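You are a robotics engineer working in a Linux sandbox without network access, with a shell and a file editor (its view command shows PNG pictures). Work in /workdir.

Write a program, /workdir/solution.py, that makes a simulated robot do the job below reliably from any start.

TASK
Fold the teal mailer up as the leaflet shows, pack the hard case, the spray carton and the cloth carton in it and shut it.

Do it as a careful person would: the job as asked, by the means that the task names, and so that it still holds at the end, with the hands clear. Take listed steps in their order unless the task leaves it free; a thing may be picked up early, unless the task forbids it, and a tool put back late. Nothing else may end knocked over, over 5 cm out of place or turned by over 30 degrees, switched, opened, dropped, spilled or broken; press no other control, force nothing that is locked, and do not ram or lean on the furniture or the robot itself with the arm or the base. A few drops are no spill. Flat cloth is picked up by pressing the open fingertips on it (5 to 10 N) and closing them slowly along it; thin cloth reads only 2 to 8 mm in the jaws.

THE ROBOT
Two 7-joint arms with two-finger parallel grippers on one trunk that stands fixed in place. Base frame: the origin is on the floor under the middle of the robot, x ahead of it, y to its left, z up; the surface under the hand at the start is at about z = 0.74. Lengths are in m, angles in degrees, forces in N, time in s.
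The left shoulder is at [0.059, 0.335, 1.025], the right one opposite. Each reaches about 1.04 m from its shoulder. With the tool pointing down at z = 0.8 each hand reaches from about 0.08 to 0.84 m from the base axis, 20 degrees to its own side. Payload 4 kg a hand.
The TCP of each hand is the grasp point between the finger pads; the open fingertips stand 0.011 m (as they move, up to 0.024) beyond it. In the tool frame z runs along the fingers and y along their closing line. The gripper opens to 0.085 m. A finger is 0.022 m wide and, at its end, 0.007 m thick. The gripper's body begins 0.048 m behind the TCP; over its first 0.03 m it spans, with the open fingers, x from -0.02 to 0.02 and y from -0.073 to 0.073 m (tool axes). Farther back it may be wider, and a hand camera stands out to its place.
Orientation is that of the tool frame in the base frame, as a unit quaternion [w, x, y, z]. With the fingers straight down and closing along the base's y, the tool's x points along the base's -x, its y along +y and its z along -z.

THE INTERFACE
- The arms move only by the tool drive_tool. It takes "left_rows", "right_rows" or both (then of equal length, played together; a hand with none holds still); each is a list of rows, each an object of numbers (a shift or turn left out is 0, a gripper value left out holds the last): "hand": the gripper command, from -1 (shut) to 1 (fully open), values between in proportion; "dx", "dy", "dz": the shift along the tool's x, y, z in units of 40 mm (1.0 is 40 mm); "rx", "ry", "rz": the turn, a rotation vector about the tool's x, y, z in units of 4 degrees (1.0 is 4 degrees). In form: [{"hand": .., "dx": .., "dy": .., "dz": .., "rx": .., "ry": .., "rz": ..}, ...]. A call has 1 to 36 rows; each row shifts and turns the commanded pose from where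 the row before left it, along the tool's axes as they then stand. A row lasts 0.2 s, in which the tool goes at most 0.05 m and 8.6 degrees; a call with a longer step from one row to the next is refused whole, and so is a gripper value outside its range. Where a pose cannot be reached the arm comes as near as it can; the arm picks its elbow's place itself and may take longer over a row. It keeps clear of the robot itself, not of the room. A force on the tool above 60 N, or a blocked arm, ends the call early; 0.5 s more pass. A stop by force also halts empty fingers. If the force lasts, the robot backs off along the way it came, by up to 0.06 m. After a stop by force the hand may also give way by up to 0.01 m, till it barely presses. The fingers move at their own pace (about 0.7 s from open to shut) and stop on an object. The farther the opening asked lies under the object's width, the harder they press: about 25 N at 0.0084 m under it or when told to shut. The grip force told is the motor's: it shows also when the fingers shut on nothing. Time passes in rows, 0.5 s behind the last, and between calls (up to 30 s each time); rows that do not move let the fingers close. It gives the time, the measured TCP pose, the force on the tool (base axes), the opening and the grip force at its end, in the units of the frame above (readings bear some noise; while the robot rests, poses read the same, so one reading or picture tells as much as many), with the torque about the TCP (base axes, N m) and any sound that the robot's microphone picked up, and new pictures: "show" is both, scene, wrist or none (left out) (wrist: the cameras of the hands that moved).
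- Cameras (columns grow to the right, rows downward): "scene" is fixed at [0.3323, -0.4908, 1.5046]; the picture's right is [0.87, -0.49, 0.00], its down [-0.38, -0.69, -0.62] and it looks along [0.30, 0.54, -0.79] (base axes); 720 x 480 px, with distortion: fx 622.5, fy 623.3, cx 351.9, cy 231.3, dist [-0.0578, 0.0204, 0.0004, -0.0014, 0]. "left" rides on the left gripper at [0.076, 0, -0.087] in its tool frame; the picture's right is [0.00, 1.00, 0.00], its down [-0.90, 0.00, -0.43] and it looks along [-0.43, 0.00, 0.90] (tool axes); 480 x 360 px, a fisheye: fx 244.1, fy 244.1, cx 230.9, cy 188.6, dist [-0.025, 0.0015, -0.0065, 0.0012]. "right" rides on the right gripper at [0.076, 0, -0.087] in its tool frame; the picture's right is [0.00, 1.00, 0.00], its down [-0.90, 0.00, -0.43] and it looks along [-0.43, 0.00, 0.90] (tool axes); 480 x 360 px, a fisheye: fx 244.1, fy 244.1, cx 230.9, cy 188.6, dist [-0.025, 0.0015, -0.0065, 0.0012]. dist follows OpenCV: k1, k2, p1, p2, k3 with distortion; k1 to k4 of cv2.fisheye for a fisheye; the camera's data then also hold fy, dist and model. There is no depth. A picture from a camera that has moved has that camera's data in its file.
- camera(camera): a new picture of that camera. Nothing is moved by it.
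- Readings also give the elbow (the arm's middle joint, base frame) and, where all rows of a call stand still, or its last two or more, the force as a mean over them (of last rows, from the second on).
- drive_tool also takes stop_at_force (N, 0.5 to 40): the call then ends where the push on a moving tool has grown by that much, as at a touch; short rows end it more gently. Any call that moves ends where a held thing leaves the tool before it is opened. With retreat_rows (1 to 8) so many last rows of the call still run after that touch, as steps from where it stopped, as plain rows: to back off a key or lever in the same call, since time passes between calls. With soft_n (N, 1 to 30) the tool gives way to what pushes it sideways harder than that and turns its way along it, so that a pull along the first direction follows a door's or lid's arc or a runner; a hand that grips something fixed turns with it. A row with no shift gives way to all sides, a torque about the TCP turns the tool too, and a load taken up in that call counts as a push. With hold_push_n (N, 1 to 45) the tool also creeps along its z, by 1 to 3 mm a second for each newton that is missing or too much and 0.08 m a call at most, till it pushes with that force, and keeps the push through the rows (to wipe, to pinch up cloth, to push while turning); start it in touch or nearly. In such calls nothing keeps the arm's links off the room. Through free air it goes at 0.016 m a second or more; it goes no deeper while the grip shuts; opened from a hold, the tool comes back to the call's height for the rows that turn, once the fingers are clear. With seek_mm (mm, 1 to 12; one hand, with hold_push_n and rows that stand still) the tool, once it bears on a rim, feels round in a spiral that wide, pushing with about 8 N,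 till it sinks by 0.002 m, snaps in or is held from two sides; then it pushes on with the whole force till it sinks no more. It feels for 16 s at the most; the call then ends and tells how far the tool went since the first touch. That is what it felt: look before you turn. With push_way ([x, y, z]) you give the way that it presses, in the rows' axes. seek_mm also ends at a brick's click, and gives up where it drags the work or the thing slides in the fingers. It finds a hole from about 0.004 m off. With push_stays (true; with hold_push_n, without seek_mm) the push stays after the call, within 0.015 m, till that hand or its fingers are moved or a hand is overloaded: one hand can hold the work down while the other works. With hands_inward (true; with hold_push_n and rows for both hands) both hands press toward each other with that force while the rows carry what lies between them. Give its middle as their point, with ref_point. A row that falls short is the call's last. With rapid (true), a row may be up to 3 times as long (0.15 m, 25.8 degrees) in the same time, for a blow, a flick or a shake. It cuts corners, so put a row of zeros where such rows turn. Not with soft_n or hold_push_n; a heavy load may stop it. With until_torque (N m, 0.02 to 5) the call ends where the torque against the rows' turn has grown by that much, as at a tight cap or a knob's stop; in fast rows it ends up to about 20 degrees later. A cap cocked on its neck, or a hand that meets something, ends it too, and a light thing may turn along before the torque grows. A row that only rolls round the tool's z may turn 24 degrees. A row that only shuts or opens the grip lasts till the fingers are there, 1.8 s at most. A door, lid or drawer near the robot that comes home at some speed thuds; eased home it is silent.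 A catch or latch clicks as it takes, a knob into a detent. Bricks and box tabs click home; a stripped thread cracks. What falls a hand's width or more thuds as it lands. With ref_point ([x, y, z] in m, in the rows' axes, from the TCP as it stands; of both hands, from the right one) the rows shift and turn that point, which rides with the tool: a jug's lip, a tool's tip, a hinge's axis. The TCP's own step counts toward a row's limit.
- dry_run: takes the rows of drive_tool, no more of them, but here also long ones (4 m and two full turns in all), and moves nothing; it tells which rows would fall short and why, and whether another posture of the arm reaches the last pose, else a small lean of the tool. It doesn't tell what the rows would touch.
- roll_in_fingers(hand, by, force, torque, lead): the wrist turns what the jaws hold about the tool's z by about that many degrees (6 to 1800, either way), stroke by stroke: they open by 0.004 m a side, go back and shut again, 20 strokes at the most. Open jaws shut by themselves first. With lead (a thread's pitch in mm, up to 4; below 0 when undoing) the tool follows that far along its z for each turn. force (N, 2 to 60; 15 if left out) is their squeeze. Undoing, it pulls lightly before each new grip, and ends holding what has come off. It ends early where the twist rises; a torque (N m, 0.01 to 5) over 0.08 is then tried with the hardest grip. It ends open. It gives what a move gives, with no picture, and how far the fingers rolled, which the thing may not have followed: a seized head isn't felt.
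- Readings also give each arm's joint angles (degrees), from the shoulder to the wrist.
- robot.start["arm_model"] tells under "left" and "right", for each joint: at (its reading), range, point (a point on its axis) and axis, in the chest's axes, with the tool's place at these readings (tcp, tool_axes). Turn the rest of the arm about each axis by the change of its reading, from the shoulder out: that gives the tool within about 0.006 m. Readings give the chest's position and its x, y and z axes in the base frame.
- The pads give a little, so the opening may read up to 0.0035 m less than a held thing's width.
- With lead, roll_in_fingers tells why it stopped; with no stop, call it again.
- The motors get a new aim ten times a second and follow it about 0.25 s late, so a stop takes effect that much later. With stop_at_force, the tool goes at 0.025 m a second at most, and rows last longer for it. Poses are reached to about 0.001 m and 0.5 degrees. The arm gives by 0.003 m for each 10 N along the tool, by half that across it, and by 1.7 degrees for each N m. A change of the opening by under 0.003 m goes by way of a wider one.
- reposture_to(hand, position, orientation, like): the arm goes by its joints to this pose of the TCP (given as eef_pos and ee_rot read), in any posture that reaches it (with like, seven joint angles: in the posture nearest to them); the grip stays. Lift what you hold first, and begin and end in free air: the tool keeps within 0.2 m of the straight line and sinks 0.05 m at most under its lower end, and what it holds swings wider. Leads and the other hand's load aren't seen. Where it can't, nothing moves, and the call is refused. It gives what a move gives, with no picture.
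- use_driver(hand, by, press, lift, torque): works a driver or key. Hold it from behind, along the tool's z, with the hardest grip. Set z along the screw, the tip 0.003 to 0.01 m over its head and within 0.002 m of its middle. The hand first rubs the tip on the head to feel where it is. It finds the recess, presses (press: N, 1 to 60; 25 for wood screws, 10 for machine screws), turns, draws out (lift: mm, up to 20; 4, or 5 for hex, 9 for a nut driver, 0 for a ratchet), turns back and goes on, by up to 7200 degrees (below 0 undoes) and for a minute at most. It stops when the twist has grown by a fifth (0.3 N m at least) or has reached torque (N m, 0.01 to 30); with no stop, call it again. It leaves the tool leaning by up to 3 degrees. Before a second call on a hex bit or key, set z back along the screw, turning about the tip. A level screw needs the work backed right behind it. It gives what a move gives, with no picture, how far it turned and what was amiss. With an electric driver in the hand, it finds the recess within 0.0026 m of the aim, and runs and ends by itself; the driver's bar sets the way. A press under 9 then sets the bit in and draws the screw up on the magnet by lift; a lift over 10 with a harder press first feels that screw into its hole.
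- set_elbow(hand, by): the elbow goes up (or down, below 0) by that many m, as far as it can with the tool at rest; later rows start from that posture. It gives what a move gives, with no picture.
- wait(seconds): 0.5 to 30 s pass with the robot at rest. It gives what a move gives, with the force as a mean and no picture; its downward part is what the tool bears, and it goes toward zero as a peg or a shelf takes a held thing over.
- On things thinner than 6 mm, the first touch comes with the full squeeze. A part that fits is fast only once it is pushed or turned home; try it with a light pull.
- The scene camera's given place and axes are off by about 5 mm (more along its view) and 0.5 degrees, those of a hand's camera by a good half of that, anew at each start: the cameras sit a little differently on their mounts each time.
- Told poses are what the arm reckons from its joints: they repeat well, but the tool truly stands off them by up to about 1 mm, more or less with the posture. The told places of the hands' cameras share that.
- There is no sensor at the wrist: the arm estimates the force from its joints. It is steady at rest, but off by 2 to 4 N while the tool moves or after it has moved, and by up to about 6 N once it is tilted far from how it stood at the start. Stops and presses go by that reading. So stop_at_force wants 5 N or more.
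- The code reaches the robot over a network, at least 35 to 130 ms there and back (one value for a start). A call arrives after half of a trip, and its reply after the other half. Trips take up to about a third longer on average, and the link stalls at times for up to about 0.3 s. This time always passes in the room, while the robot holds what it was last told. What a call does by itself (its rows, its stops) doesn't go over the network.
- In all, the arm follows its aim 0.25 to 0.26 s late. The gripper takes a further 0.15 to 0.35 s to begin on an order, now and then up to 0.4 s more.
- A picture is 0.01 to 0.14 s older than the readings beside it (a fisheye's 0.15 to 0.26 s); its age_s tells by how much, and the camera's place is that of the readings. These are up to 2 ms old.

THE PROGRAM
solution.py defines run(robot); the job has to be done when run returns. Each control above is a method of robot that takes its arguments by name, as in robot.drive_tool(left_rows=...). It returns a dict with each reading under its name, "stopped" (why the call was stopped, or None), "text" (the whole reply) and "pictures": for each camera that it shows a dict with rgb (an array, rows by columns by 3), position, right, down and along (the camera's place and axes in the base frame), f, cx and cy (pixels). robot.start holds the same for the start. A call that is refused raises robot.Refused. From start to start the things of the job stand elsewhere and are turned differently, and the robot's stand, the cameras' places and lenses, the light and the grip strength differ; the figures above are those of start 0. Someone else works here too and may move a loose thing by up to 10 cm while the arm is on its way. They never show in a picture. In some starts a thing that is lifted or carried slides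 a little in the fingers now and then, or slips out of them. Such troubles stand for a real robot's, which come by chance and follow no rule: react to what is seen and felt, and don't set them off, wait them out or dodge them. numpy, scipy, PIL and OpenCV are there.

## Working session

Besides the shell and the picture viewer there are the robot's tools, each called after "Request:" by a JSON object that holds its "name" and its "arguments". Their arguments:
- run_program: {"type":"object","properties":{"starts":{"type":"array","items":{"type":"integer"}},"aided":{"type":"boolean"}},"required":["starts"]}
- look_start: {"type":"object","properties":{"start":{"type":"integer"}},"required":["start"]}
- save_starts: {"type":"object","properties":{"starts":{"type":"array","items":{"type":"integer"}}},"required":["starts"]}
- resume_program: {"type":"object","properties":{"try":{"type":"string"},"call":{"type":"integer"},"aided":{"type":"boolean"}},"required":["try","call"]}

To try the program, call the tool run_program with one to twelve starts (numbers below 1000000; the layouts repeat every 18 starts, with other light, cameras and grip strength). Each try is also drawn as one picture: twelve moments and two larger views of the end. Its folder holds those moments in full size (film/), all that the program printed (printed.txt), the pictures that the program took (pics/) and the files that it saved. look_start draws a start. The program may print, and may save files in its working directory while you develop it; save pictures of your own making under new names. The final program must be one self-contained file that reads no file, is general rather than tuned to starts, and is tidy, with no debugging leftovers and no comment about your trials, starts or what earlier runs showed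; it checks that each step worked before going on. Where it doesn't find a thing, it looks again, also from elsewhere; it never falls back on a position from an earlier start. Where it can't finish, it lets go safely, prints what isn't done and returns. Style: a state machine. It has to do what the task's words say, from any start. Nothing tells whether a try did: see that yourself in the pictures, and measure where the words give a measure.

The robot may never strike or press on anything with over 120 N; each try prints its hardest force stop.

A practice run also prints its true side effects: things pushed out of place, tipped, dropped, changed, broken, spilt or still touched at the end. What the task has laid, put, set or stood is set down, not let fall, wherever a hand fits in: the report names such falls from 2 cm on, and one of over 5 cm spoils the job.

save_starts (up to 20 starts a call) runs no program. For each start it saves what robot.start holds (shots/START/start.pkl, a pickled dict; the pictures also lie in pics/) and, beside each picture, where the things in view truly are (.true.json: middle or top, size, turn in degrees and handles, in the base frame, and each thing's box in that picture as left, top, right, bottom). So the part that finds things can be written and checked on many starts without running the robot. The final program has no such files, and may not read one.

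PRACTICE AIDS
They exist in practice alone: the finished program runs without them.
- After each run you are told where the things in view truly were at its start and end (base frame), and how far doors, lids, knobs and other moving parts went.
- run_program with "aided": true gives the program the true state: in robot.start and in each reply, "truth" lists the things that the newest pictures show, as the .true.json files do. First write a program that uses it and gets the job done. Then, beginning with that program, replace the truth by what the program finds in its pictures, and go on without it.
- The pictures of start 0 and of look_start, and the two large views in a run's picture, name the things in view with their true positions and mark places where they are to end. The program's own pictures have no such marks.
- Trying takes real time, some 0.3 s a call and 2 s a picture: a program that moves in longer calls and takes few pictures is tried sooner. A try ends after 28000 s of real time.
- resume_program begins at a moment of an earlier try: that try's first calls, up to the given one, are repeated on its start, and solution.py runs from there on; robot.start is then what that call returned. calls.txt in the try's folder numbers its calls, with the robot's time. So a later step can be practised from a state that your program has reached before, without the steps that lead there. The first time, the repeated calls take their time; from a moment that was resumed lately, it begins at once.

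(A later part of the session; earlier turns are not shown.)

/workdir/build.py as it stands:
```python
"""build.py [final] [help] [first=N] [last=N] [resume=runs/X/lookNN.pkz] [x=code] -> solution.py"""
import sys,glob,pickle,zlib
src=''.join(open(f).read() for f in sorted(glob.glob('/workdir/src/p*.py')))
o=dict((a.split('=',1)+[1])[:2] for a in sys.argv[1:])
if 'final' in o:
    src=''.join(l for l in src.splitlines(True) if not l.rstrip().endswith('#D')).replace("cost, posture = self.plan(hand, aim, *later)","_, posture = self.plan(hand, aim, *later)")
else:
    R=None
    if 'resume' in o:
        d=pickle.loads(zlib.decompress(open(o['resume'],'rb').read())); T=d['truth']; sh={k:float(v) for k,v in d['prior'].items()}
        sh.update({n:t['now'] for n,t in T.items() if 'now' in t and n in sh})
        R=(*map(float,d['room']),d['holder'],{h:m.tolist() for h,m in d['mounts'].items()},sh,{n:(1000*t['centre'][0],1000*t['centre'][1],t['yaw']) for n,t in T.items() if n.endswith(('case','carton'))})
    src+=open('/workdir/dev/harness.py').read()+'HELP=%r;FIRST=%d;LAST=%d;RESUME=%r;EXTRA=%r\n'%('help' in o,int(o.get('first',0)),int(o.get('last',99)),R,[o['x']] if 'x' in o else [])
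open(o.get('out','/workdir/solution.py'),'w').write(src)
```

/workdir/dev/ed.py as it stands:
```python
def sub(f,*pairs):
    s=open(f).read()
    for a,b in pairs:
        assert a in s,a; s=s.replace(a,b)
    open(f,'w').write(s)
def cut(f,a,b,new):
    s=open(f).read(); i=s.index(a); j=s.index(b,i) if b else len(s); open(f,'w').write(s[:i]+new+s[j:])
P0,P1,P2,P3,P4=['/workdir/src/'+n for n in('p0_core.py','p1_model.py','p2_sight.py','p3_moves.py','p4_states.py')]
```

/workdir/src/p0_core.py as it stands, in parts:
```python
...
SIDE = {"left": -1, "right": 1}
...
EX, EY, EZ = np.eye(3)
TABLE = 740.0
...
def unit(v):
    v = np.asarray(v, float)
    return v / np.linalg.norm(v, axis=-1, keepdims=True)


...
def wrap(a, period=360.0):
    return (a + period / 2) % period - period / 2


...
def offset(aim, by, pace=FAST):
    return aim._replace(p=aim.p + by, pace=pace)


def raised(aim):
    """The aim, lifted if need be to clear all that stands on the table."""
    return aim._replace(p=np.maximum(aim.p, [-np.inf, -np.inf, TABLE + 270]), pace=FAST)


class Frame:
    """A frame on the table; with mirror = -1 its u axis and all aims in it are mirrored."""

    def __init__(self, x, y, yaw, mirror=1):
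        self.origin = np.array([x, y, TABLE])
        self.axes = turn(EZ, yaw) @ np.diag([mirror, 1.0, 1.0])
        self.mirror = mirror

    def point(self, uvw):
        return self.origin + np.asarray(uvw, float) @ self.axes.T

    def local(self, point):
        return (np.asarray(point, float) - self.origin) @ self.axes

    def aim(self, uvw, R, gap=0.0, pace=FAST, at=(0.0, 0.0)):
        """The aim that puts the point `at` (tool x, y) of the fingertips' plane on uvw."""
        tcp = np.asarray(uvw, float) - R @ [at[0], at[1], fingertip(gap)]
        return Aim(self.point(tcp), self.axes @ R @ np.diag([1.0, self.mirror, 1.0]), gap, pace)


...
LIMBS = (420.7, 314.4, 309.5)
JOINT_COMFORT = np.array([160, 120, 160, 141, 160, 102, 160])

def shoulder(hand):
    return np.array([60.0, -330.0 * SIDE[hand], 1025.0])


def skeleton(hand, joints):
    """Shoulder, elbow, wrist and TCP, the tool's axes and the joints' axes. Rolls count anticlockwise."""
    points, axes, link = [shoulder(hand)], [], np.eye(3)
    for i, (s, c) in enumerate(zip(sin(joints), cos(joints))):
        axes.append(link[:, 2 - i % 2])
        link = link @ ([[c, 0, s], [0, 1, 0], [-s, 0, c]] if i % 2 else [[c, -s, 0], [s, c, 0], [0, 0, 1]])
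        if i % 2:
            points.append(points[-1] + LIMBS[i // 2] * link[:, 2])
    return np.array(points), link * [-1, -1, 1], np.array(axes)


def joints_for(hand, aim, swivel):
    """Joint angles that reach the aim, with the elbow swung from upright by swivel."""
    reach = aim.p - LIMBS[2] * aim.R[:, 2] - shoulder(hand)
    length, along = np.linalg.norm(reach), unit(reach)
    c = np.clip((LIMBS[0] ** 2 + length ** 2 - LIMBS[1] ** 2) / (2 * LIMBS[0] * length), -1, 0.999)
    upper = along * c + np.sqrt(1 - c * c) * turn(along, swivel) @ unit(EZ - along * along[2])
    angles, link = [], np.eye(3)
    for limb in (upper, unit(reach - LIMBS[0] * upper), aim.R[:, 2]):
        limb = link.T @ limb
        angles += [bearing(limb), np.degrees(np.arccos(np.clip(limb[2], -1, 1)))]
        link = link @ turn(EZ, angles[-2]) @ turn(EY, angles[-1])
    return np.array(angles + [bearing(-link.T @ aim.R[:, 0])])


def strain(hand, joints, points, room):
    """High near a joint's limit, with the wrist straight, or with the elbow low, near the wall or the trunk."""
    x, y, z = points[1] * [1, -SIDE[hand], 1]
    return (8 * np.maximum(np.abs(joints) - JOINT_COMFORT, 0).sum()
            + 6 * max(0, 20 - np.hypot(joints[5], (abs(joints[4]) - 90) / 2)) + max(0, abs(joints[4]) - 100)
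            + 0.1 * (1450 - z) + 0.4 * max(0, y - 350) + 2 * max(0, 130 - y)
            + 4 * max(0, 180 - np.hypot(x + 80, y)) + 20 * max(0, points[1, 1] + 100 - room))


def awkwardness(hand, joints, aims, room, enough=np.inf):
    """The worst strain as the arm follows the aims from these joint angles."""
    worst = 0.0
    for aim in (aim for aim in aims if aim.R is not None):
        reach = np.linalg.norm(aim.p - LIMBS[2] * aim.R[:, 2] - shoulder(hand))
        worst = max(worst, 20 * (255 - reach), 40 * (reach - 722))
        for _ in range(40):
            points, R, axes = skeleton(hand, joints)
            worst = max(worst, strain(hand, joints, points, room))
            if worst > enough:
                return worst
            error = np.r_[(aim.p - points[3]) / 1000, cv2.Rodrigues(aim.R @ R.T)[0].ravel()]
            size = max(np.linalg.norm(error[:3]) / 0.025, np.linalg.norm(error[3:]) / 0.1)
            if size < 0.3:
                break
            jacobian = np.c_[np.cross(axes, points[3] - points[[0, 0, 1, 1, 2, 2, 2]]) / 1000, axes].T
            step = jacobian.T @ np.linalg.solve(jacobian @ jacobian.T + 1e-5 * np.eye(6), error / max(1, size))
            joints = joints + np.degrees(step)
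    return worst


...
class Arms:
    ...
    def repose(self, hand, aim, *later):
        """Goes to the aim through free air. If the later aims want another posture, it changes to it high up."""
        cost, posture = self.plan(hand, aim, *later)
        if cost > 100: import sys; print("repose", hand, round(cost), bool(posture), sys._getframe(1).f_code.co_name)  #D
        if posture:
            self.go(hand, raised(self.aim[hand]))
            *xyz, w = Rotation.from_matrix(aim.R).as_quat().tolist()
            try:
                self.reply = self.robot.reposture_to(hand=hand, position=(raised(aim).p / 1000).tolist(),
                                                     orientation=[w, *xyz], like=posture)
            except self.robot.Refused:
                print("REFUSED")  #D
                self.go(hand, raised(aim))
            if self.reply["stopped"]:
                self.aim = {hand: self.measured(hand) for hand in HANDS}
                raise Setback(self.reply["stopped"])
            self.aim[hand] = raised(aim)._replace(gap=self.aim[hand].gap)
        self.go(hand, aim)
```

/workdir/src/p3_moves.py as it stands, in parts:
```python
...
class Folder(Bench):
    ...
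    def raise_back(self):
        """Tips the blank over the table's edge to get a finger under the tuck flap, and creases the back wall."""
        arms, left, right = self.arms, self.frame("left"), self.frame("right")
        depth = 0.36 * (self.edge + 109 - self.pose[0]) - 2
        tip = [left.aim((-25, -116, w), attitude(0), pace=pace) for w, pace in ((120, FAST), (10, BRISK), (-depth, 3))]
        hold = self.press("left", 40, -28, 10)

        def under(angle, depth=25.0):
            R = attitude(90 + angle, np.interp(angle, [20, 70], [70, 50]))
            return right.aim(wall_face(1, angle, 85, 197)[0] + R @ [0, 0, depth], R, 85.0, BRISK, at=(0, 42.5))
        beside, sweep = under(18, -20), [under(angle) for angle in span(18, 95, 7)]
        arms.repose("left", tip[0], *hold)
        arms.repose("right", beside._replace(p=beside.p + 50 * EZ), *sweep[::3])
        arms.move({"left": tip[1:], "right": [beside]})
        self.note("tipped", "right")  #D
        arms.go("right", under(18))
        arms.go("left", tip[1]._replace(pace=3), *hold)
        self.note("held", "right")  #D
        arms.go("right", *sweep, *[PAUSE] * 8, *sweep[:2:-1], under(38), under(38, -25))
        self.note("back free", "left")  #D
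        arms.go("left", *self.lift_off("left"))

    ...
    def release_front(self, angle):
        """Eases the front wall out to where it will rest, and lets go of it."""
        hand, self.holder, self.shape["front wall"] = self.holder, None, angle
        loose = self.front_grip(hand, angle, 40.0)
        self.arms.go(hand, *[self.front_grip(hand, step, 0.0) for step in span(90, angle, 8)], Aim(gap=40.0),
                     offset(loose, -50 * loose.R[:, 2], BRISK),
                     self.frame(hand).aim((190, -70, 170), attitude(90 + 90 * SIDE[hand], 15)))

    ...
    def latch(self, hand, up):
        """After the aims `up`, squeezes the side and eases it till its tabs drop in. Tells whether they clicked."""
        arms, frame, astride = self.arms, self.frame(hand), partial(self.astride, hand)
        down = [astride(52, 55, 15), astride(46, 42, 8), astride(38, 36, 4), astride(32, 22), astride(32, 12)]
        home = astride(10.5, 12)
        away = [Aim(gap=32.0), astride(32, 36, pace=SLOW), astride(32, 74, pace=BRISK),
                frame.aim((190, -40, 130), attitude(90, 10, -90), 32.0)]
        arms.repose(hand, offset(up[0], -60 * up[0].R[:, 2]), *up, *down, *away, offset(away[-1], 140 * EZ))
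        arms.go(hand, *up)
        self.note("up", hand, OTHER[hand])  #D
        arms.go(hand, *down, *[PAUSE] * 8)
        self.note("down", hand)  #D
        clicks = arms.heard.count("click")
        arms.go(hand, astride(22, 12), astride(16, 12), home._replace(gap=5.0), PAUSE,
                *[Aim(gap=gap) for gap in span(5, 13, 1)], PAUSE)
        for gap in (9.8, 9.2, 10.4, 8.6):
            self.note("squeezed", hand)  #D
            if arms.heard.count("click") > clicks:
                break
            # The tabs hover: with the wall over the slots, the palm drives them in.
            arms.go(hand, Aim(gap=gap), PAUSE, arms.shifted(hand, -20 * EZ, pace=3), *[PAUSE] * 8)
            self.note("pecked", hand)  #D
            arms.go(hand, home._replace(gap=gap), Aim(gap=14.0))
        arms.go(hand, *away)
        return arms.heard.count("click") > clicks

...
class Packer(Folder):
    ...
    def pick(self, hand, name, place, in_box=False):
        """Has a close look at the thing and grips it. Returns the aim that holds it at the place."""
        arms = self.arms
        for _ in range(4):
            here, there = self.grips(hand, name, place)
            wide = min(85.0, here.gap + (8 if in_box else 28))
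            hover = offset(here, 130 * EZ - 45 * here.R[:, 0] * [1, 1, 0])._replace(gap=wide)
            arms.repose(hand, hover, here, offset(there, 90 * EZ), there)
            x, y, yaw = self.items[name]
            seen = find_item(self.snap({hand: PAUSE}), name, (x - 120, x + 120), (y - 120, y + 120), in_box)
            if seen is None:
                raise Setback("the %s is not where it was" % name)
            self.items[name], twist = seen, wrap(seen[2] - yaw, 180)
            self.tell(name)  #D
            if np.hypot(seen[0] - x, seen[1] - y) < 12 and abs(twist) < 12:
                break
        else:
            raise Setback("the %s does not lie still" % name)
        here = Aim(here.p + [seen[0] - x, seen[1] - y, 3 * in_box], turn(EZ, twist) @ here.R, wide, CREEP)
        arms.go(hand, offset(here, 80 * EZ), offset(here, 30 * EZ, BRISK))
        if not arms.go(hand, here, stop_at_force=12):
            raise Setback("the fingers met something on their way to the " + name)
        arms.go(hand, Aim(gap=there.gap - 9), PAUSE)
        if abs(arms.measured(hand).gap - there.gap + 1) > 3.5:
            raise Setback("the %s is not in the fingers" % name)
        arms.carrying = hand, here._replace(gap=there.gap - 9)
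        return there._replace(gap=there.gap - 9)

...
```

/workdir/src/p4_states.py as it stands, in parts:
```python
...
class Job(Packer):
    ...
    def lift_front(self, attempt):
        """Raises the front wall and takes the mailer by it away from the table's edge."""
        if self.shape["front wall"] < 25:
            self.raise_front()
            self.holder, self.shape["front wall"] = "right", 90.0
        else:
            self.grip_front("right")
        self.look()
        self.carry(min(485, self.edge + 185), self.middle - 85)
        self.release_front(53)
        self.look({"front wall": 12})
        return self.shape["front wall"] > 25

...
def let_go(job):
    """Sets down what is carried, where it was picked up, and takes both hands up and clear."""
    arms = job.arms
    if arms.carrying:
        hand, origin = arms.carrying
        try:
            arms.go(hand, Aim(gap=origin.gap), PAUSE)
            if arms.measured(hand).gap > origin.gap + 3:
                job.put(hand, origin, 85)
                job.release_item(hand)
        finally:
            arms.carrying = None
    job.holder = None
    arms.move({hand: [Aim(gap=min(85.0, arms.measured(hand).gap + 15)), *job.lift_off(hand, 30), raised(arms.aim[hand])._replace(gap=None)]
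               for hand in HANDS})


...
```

```bash
cd /workdir && python3 - <<'E'
import sys,re; sys.path.insert(0,'dev')
from ed import *
cut(P0,'def raised(aim):','class Frame:','')
sub(P0,('''def skeleton(hand, joints):''','''def wrist_reach(hand, aim):
    return aim.p - LIMBS[2] * aim.R[:, 2] - shoulder(hand)


def raised(hand, aim):
    """The aim, lifted if need be to clear all that stands on the table, and drawn in to stay within reach."""
    aim = offset(aim, max(0.0, TABLE + 270 - aim.p[2]) * EZ)
    x, y, z = wrist_reach(hand, aim)
    return offset(aim, min(0.0, np.sqrt(680 ** 2 - z ** 2) - np.hypot(x, y)) * unit([x, y, 0]))


def skeleton(hand, joints):'''),
('    reach = aim.p - LIMBS[2] * aim.R[:, 2] - shoulder(hand)\n','    reach = wrist_reach(hand, aim)\n'),
('np.linalg.norm(aim.p - LIMBS[2] * aim.R[:, 2] - shoulder(hand))','np.linalg.norm(wrist_reach(hand, aim))'),
('''    return np.array(angles + [bearing''','''    if abs(angles[0]) + abs(angles[2]) > 180:
        angles[:3] = wrap(angles[0] + 180), -angles[1], wrap(angles[2] + 180)
    return np.array(angles + [bearing'''),
('JOINT_COMFORT = np.array([160, 120, 160,','JOINT_COMFORT = np.array([130, 120, 130,'),
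('raised(aim)','raised(hand, aim)'),('raised(self.aim[hand])','raised(hand, self.aim[hand])'))
sub(P4,('raised(arms.aim[hand])','raised(hand, arms.aim[hand])'))
sub(P3,("""            hover = offset(here, 130 * EZ - 45 * here.R[:, 0] * [1, 1, 0])._replace(gap=wide)
""","""            back = np.minimum(-45 * here.R[:2, 0], [45, max(0, arms.wall - 100 - here.p[1])])
            hover = offset(here, [*back, 130])._replace(gap=wide)
"""))
E
python3 build.py help && (python3 dev/dry.py 0 1 2 3 4 5 6 7 8 > /tmp/a & python3 dev/dry.py 9 10 11 12 13 14 15 16 17 > /tmp/b; wait; cat /tmp/a /tmp/b)
```

```text
0 300 0 t754 put:wall 9; release_item:wall 10; pick:wall 10; snap:wall 10; raise_back:hh 10; latch:rj4 2; latch:lj4 2;
1 250 0 t697 release_front:rj4 0; grip_front:rj4 1; latch:lj4 2;
2 300 0 t699 latch:rj4 2; latch:lj4 2;
3 350 50 t724 raise_back:lj7 2; snap:wall 7; latch:lj4 0;
4 300 0 t705 latch:rj4 2; latch:lj4 2;
5 400 0 t691 latch:rj4 2; latch:lj4 2;
6 400 0 t677 raise_back:hh 9; latch:rj4 2; latch:lj4 2;
7 300 0 t695 latch:rj4 2; latch:lj4 2;
8 300 0 t732 slide:wall 8; snap:wall 8; snap_from:wall 7; raise_back:hh 11; latch:rj4 2; latch:lj4 2;
9 350 100 t730 raise_back:hh 4; latch:lj5 -15; snap_from:lj5 -10; pick:wall 11; snap:wall 11;
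10 250 0 t703 release_front:rj4 0; grip_front:rj4 1; latch:lj4 2;
11 350 50 t697 latch:lj4 0;
12 400 0 t701 raise_back:rj1 -1; snap_from:hh 8; latch:rj4 2; latch:lj4 2;
13 300 0 t718 latch:rj4 2; latch:lj4 2;
14 350 50 t727 latch:lj4 0;
15 400 0 t675 raise_back:hh 9; latch:rj4 2; latch:lj4 2;
16 300 0 t770 latch:rj4 2; latch:lj4 2;
17 350 50 t779 latch:lj4 0;
```

```bash
cd /workdir && python3 - <<'E'
import sys,re; sys.path.insert(0,'dev')
from ed import *
sub(P3,("arms.repose(hand, offset(up[0], -60 * up[0].R[:, 2]), *up,","arms.repose(hand, offset(up[0], -60 * up[0].R[:, 2] * [0, 1, 1]), *up,"))
E
python3 build.py help; python3 dev/dry.py 9 v q | grep -E -B2 "latch" | cut -c1-210;  python3 dev/dry.py 12 v q | grep -E -B1 -A3 "raise_back" | cut -c1-210
```

```text
115 t350.6 square_back      L973  r    l sw-22 w -61  47  -43 r sw  1 w -34  58   10  [448 174 795] [616 -97 891] [ 34  40  37 117] [ 7 45 -1 77]
116 t352.6 snap             L10   r    l sw-22 w -61  47  -43 r sw -3 w  24  47  -66  [448 174 795] [ 389  -55 1012] [ 34  40  37 117] [ 72   8  20 111]
117 t353.4 latch            L1007 r    l sw-22 w -61  47  -43 r sw -3 w  24  47  -66  [448 174 795] [ 389  -55 1012] [ 34  40  37 117] [ 72   8  20 111]
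118 t358.4 latch            L1007 rpr  l sw-22 w -61  47  -43 r sw  0 w -25  16    0  [448 174 795] [ 504 -161 1010] [ 34  40  37 117] [ 16   5   0 122]
119 t359.8 latch            L1007 r    l sw-22 w -61  47  -43 r sw 30 w -39 -30   24  [448 174 795] [ 504 -161  844] [ 34  40  37 117] [-19  40 -48 135]
120 t364.4 latch            L1008 r    l sw-22 w -61  47  -43 r sw 31 w -61 -40   26 {'rj4': 10} [448 174 795] [504  28 816] [ 34  40  37 117] [ 15  49 -43 117]
121 t368.6 latch            L1010 r    l sw-22 w -61  47  -43 r sw 28 w -87 -50   53  [448 174 795] [505  26 778] [ 34  40  37 117] [ 30  53 -35 105]
122 t372.0 latch            L1013 r    l sw-22 w -61  47  -43 r sw 27 w -85 -49   52  [448 174 795] [504  16 778] [ 34  40  37 117] [ 29  52 -35 107]
123 t376.0 latch            L1020 r    l sw-22 w -61  47  -43 r sw 27 w -82 -49   48  [448 174 795] [504  16 758] [ 34  40  37 117] [ 29  55 -34 107]
124 t377.6 latch            L1022 r    l sw-22 w -61  47  -43 r sw 27 w -85 -49   52  [448 174 795] [504  16 778] [ 34  40  37 117] [ 29  52 -35 107]
125 t381.6 latch            L1020 r    l sw-22 w -61  47  -43 r sw 27 w -82 -49   48  [448 174 795] [504  16 758] [ 34  40  37 117] [ 29  55 -34 107]
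126 t383.2 latch            L1022 r    l sw-22 w -61  47  -43 r sw 27 w -86 -49   52  [448 174 795] [504  16 778] [ 34  40  37 117] [ 29  52 -35 107]
127 t387.2 latch            L1020 r    l sw-22 w -61  47  -43 r sw 27 w -82 -49   48  [448 174 795] [504  16 758] [ 34  40  37 117] [ 29  55 -34 107]
128 t388.8 latch            L1022 r    l sw-22 w -61  47  -43 r sw 27 w -86 -49   52  [448 174 795] [504  16 778] [ 34  40  37 117] [ 29  52 -35 107]
129 t392.8 latch            L1020 r    l sw-22 w -61  47  -43 r sw 27 w -82 -49   48  [448 174 795] [504  16 758] [ 34  40  37 117] [ 29  55 -34 107]
130 t394.4 latch            L1022 r    l sw-22 w -61  47  -43 r sw 27 w -86 -49   52  [448 174 795] [504  16 778] [ 34  40  37 117] [ 29  52 -35 107]
131 t396.8 latch            L1023 r    l sw-22 w -61  47  -43 r sw 35 w-130 -57  102  [448 174 795] [461 -75 893] [ 34  40  37 117] [  0  40 -57 102]
--
151 t446.8 square_back      L973  l    l sw-18 w -50  75   34 r sw 30 w  31  28   33  [616 247 891] [448 -24 795] [ 7 46 27 78] [  1  48 -42 106]
152 t448.8 snap             L10   l    l sw  5 w  27  42  -53 r sw 30 w  31  28   33  [ 389  205 1012] [448 -24 795] [ 64  -8  28 126] [  1  48 -42 106]
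repose left 130 True latch
153 t449.6 latch            L1007 l    l sw  5 w  27  42  -53 r sw 30 w  31  28   33  [ 389  205 1012] [448 -24 795] [ 64  -8  28 126] [  1  48 -42 106]
154 t454.6 latch            L1007 rpl  l sw 32 w  20  22  -20 r sw 30 w  31  28   33  [ 504  311 1010] [448 -24 795] [-79  26 -86 121] [  1  48 -42 106]
155 t456.0 latch            L1007 l    l sw 19 w  27 -15  -18 r sw 30 w  31  28   33 {'lj4': 10} [504 311 844] [448 -24 795] [-39  34 -33 135] [  1  48 -42 106]
156 t460.6 latch            L1008 l    l sw  9 w  -9 -27  -16 r sw 30 w  31  28   33 {'lj4': 7} [504 122 816] [448 -24 795] [ 12  36 -15 134] [  1  48 -42 106]
157 t464.8 latch            L1010 l    l sw -8 w -36 -16    0 r sw 30 w  31  28   33  [505 124 778] [448 -24 795] [ 48  41  15 127] [  1  48 -42 106]
158 t468.2 latch            L1013 l    l sw -7 w -34 -18   -1 r sw 30 w  31  28   33  [504 134 778] [448 -24 795] [ 45  41  14 128] [  1  48 -42 106]
159 t472.2 latch            L1020 l    l sw -6 w -33 -21   -3 r sw 30 w  31  28   33  [504 134 758] [448 -24 795] [ 43  44  11 128] [  1  48 -42 106]
160 t473.8 latch            L1022 l    l sw -7 w -34 -18   -1 r sw 30 w  31  28   33  [504 134 778] [448 -24 795] [ 45  41  14 128] [  1  48 -42 106]
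161 t477.8 latch            L1020 l    l sw -6 w -33 -21   -3 r sw 30 w  31  28   33  [504 134 758] [448 -24 795] [ 43  44  11 128] [  1  48 -42 106]
162 t479.4 latch            L1022 l    l sw -7 w -34 -18   -1 r sw 30 w  31  28   33  [504 134 778] [448 -24 795] [ 45  41  14 128] [  1  48 -42 106]
163 t483.4 latch            L1020 l    l sw -6 w -33 -21   -3 r sw 30 w  31  28   33  [504 134 758] [448 -24 795] [ 43  44  11 128] [  1  48 -42 106]
164 t485.0 latch            L1022 l    l sw -7 w -34 -18   -1 r sw 30 w  31  28   33  [504 134 778] [448 -24 795] [ 45  41  14 128] [  1  48 -42 106]
165 t489.0 latch            L1020 l    l sw -6 w -33 -21   -3 r sw 30 w  31  28   33  [504 134 758] [448 -24 795] [ 43  44  11 128] [  1  48 -42 106]
166 t490.6 latch            L1022 l    l sw -7 w -34 -18   -1 r sw 30 w  31  28   33  [504 134 778] [448 -24 795] [ 45  41  14 128] [  1  48 -42 106]
167 t493.0 latch            L1023 l    l sw-20 w -27  39   11 r sw 30 w  31  28   33 {'hh': 16} [461 225 893] [448 -24 795] [ 53  25  49 117] [  1  48 -42 106]
== t46 creasing the back wall
 22 t 49.4 raise_back       L826  l    l sw 10 w  11  50 -147 r sw-14 w  10  41  -46  [361  15 884] [ 361 -130 1012] [ 33  29 -19 102] [-43 -10 -81 120]
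 23 t 53.0 raise_back       L827  r    l sw 10 w  11  50 -147 r sw-18 w -86  91   53 {'rj1': -1} [361  15 884] [708 -60 899] [ 33  29 -19 102] [-176  -69 -160   56]
 24 t 56.0 raise_back       L828  lr   l sw  9 w  17  30 -152 r sw-18 w -87  90   56 {'rj1': -1} [361  15 754] [708 -60 849] [ 37  43 -13 108] [-176  -74 -161   55]
 25 t 57.0 raise_back       L830  r    l sw  9 w  17  30 -152 r sw-18 w -89  87   56 {'rj1': 0} [361  15 754] [708 -18 834] [ 37  43 -13 108] [-173  -75 -162   55]
 26 t 61.2 raise_back       L831  l    l sw 15 w  14  25 -130 r sw-18 w -89  87   56 {'rj1': 2} [449  73 755] [708 -18 834] [ 13  45 -21 108] [-173  -75 -162   55]
 27 t 68.0 raise_back       L833  r    l sw 15 w  14  25 -130 r sw-21 w -83  89   77 {'rj1': 3} [449  73 755] [663 -61 908] [ 13  45 -21 108] [-171  -60 -155   70]
 28 t 69.4 raise_back       L835  l    l sw 16 w  11  36 -129 r sw-21 w -83  89   77 {'rj1': 4} [449  73 835] [663 -61 908] [ 10  37 -26 105] [-171  -60 -155   70]
repose right 122 True snap_from
 29 t 70.6 snap_from        L653  r    l sw 16 w  11  36 -129 r sw-21 w -80  92   66 {'rj1': 4} [449  73 835] [ 663  -61 1010] [ 10  37 -26 105] [-171  -52 -154   66]
 30 t 75.6 snap_from        L653  rpr  l sw 16 w  11  36 -129 r sw -2 w  25  44  -62 {'rj1': 4, 'hh': 8} [449  73 835] [ 361 -130 1012] [ 10  37 -26 105] [-28  -1 -75 120]
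```

```bash
cd /workdir && python3 - <<'E'
import sys,re; sys.path.insert(0,'dev')
from ed import *
sub(P0,('''    """High near a joint's limit, with the wrist straight, or with the elbow low, near the wall or the trunk."""''',
'''    """High near a joint's limit, with two rolls in line, or with the elbow low, near the wall or the trunk."""'''),
("""            + 6 * max(0, 20 - np.hypot(joints[5], (abs(joints[4]) - 90) / 2)) + max(0, abs(joints[4]) - 100)
""","""            + 6 * np.maximum(20 - np.hypot(joints[[1, 5]], rolls / 2), 0).sum() + np.maximum(rolls - 10, 0).sum()
"""),
("""    x, y, z = points[1] * [1, -SIDE[hand], 1]
""","""    x, y, z = points[1] * [1, -SIDE[hand], 1]
    rolls = np.abs(joints[[2, 4]]) - 90
"""),('JOINT_COMFORT = np.array([130, 120, 130,','JOINT_COMFORT = np.array([140, 120, 150,'))
E
python3 build.py help && (python3 dev/dry.py 0 1 2 3 4 5 6 7 8 > /tmp/a & python3 dev/dry.py 9 10 11 12 13 14 15 16 17 > /tmp/b; wait; cat /tmp/a /tmp/b)
```

```text
0 300 0 t775 put:wall 9; release_item:wall 10; pick:wall 10; snap:wall 10; raise_back:hh 10;
1 250 0 t717 release_front:rj4 0; grip_front:rj4 1;
2 300 0 t719 
3 350 50 t722 raise_back:lj7 2;
4 300 0 t727 
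5 400 0 t699 
6 400 0 t680 raise_back:hh 9;
7 300 0 t713 
8 300 0 t751 slide:wall 8; snap:wall 8; snap_from:wall 7; raise_back:hh 11;
9 350 100 t748 raise_back:hh 4; pick:wall 11; snap:wall 11;
10 250 0 t722 release_front:rj4 0; grip_front:rj4 1;
11 350 50 t689 
12 400 0 t692 
13 300 0 t734 
14 350 50 t712 
15 400 0 t683 raise_back:hh 9;
16 300 0 t787 
17 350 50 t772 
```

```bash
cd /workdir && python3 dev/dry.py 9 v q | grep -E -B1 "raise_back" | cut -c1-210;  python3 dev/dry.py 1 v q | grep -E -B1 "rj4': [0-2]}" | cut -c1-210
```

```text
== t69 creasing the back wall
 31 t 72.0 raise_back       L827  l    l sw  5 w   7  42 -138 r sw 10 w  39  59  -93 {'lj4': 9} [311 115 884] [ 314  -30 1012] [ 27  18 -16 121] [ 26  11 -49 111]
 32 t 72.8 raise_back       L828  r    l sw  5 w   7  42 -138 r sw 10 w  39  59  -93  [311 115 884] [ 314  -30 1012] [ 27  18 -16 121] [ 26  11 -49 111]
 33 t 77.8 raise_back       L828  rpr  l sw  5 w   7  42 -138 r sw 17 w -62  64   42 {'hh': 4} [311 115 884] [ 658   40 1010] [ 27  18 -16 121] [ -2  55 -20  68]
 34 t 79.4 raise_back       L828  r    l sw  5 w   7  42 -138 r sw 19 w -64  59   53  [311 115 884] [658  40 899] [ 27  18 -16 121] [ -2  65 -20  70]
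 35 t 82.4 raise_back       L829  lr   l sw  5 w  15  16 -146 r sw 20 w -64  58   58  [311 115 754] [658  40 849] [ 35  36  -7 128] [ -2  70 -20  69]
 36 t 83.4 raise_back       L831  r    l sw  5 w  15  16 -146 r sw 21 w -66  55   58  [311 115 754] [658  82 834] [ 35  36  -7 128] [  2  72 -21  66]
 37 t 87.6 raise_back       L832  l    l sw 13 w  12  15 -119 r sw 21 w -66  55   58  [399 173 755] [658  82 834] [  2  40 -20 124] [  2  72 -21  66]
 38 t 94.4 raise_back       L834  r    l sw 13 w  12  15 -119 r sw 18 w -61  52   72  [399 173 755] [613  39 908] [  2  40 -20 124] [ -2  56 -21  81]
 39 t 95.8 raise_back       L836  l    l sw 14 w   7  29 -117 r sw 18 w -61  52   72  [399 173 835] [613  39 908] [ -4  29 -28 121] [ -2  56 -21  81]
 50 t120.4 carry            L930  r    l sw -3 w  22  46  -56 r sw 40 w  58  27    9  [ 314  210 1012] [ 379 -104  795] [ 39 -15  -5 132] [-16  48 -57 124]
 51 t123.6 release_front    L917  r    l sw -3 w  22  46  -56 r sw 25 w   9  47   69 {'rj4': 0} [ 314  210 1012] [ 365 -241  933] [ 39 -15  -5 132] [-52  23 -69 120]
--
 70 t189.6 grip_front       L904  r    l sw -1 w  27  49  -73 r sw 21 w  14  41   49  [ 319  125 1012] [ 340 -168  910] [ 45  -4 -12 124] [-27  21 -60 123]
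 71 t193.4 grip_front       L905  r    l sw -1 w  27  49  -73 r sw  9 w 111  45  -88 {'rj4': 1} [ 319  125 1012] [342 -97 790] [ 45  -4 -12 124] [ 58  40 -13 143]
```

```bash
cd /workdir && python3 - <<'E'
import sys,re; sys.path.insert(0,'dev')
from ed import *
sub(P3,('''        arms.repose("left", tip[0], *hold)
        arms.repose("right", beside._replace(p=beside.p + 50 * EZ), *sweep[::3])
''','''        arms.repose("right", offset(beside, 50 * EZ), *sweep[::3])
        arms.repose("left", tip[0], *hold)
'''))
sub(P4,("self.edge + 185","self.edge + 200"))
E
python3 build.py help && (python3 dev/dry.py 0 1 3 > /tmp/a & python3 dev/dry.py 9 10 6 > /tmp/b; wait; cat /tmp/a /tmp/b)
```

```text
0 300 0 t775 put:wall 9; release_item:wall 10; pick:wall 10; snap:wall 10;
1 250 0 t708 release_front:rj4 1; set_back:leaf 3;
3 350 50 t721 raise_back:lj7 2;
9 350 100 t748 pick:wall 11; snap:wall 11;
10 250 0 t712 release_front:rj4 1; set_back:leaf 3;
6 400 0 t680 
```

```bash
cd /workdir && python3 - <<'E'
import sys,re; sys.path.insert(0,'dev')
from ed import *
sub(P4,("self.edge + 200","self.edge + 190"))
sub(P3,("aim((190, -70, 170)","aim((170, -45, 190)"))
E
python3 build.py help && python3 dev/dry.py 1; cat dev/tv2.py dev/tv3.py; sed -n 1,14p dev/tv.py
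```

```text
1 250 0 t717 release_front:rj4 2; grip_front:rj4 1;
from tv import *
acc=[[] for _ in RIM]; es=[]
for st in (0,1,2,3,4,5,7,8,9,10,16,17):
    R=pickle.load(open(f'/workdir/runs/050_start{st}/survey.pkl','rb'))
    M={h:np.zeros(6) for h in HANDS}; V=views(R[1],M)+views(R[2],M)+(views(R[0],M) if '0' in sys.argv else []); P,T=truth(R)
    s=find_blank(V); s,q=fit(V,s,dict(x=20,y=20,yaw=5),mounts=list(M.values())); pl=panel_places(s); rs=[]
    es.append([s['x']-P[0],s['y']-P[1]])
    for v in V:
        i,n,f=v.edges(pl,3); p=v.pixels(v.rim(pl)[i]); sc=((v.pixels(v.rim(pl,1.)[i])-p)*n).sum(1); r=((f-p)*n).sum(1); rs.append(np.median(np.abs(r)))
        for a,b,c in zip(i,r,sc):
            if c>.35: acc[a].append(b/c)
print(np.round(es,1).T, np.round(rs,2))
if 'r' in sys.argv:
  for k,n in enumerate(PANELS):
    if n.startswith('left') : continue
    print(n,' '.join('(%.0f,%.0f)%+.1f'%(*RIM[i,:2],np.median(acc[i]+acc[np.argmin(np.linalg.norm(RIM*[-1,1,1]-RIM[i],axis=1))])) for i in np.flatnonzero(RIM_PANEL==k) if len(acc[i])>6 and RIM[i,0]>0))
from tv import *
from scipy.optimize import least_squares
out={}
for st in (0,1,2,3,4,5,7,8,9,10,16,17):
    R=pickle.load(open(f'/workdir/runs/050_start{st}/survey.pkl','rb'))
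    M={h:np.zeros(6) for h in HANDS}; V=views(R[1],M)+views(R[2],M)+views(R[0],M); P,T=truth(R)
    tcp=[1000*np.array(r[h+'_eef_pos']) for r in (R[1],R[2],R[0]) for h in HANDS]
    s=find_blank(V); s,q=fit(V,s,dict(x=20,y=20,yaw=5),mounts=list(M.values())); pl=panel_places(s); ed=[v.edges(pl,3) for v in V]; L=[(v.centre,v.axes) for v in V]
    for mode in ('none','hand','view','height','scale'):
        def res(p):
            pl=panel_places(dict(x=P[0]+p[0],y=P[1]+p[1],yaw=P[2]+p[2])); M['left'][:]=p[3:9]; M['right'][:]=p[9:15]
            for i,(v,(c,A),t) in enumerate(zip(V,L,tcp)):
                k=p[15:].reshape(6,6)[i if mode=='view' else i%2]*(mode in('hand','view')); Q=Rotation.from_rotvec(np.radians(k[:3])).as_matrix()
                v.centre=t+Q@(c-t)+k[3:]; v.axes=A@Q.T
            if mode=='height': pl[1][:,2]+=p[15]*20
            return np.r_[np.concatenate([((v.pixels(v.rim(pl)[i]+(mode=='scale')*p[15]*.05*(v.rim(pl)[i]-pl[1][0]))-f)*n).sum(1) for v,(i,n,f) in zip(V,ed)]),.5*p[3:15]/([3,3,3,.4,.4,.4]*2),.5*p[15:]/([.2,.2,.2,.7,.7,.7]*6)]
        r=least_squares(res,np.zeros(51),loss='soft_l1',f_scale=.7); out.setdefault(mode,[]).append([*r.x[:2],r.cost,r.x[16],r.x[22]])
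for m,o in out.items(): print(m); print(np.round(o,1).T[:5 if m=='hand' else 3])
import sys,pickle,glob,time; sys.path[:0]=['/workdir','/workdir/dev']
from solution import *
class RB: pass
def views(r,mounts):
    rb=RB(); rb.start=r; a=Arms(rb)
    return [View(h,r['pictures'][h],a.aim,mounts[h]) for h in HANDS if h in r['pictures']]
def truth(Rs):
    T={t['name']:t for r in Rs for t in r['truth']}
    m=T['teal mailer']; c=np.array(m['centre']); u=turn(EZ,m['yaw'])[:,0]
    sc=sum((np.array(t['pivot'])-c)@u*(('right' in n)-('left' in n)) for n,t in T.items() if 'moves' in t)
    return np.array([1000*c[0],1000*c[1],wrap(m['yaw']+(180 if sc<0 else 0))]),T
if __name__=='__main__':
  for st in (0,1,2,3,4,5,7,8,9,10,16,17):
    R=pickle.load(open(f'/workdir/runs/050_start{st}/survey.pkl','rb')); t0=time.time()
```

```bash
cd /workdir && python3 build.py help last=5
```

```text
(no output)
```

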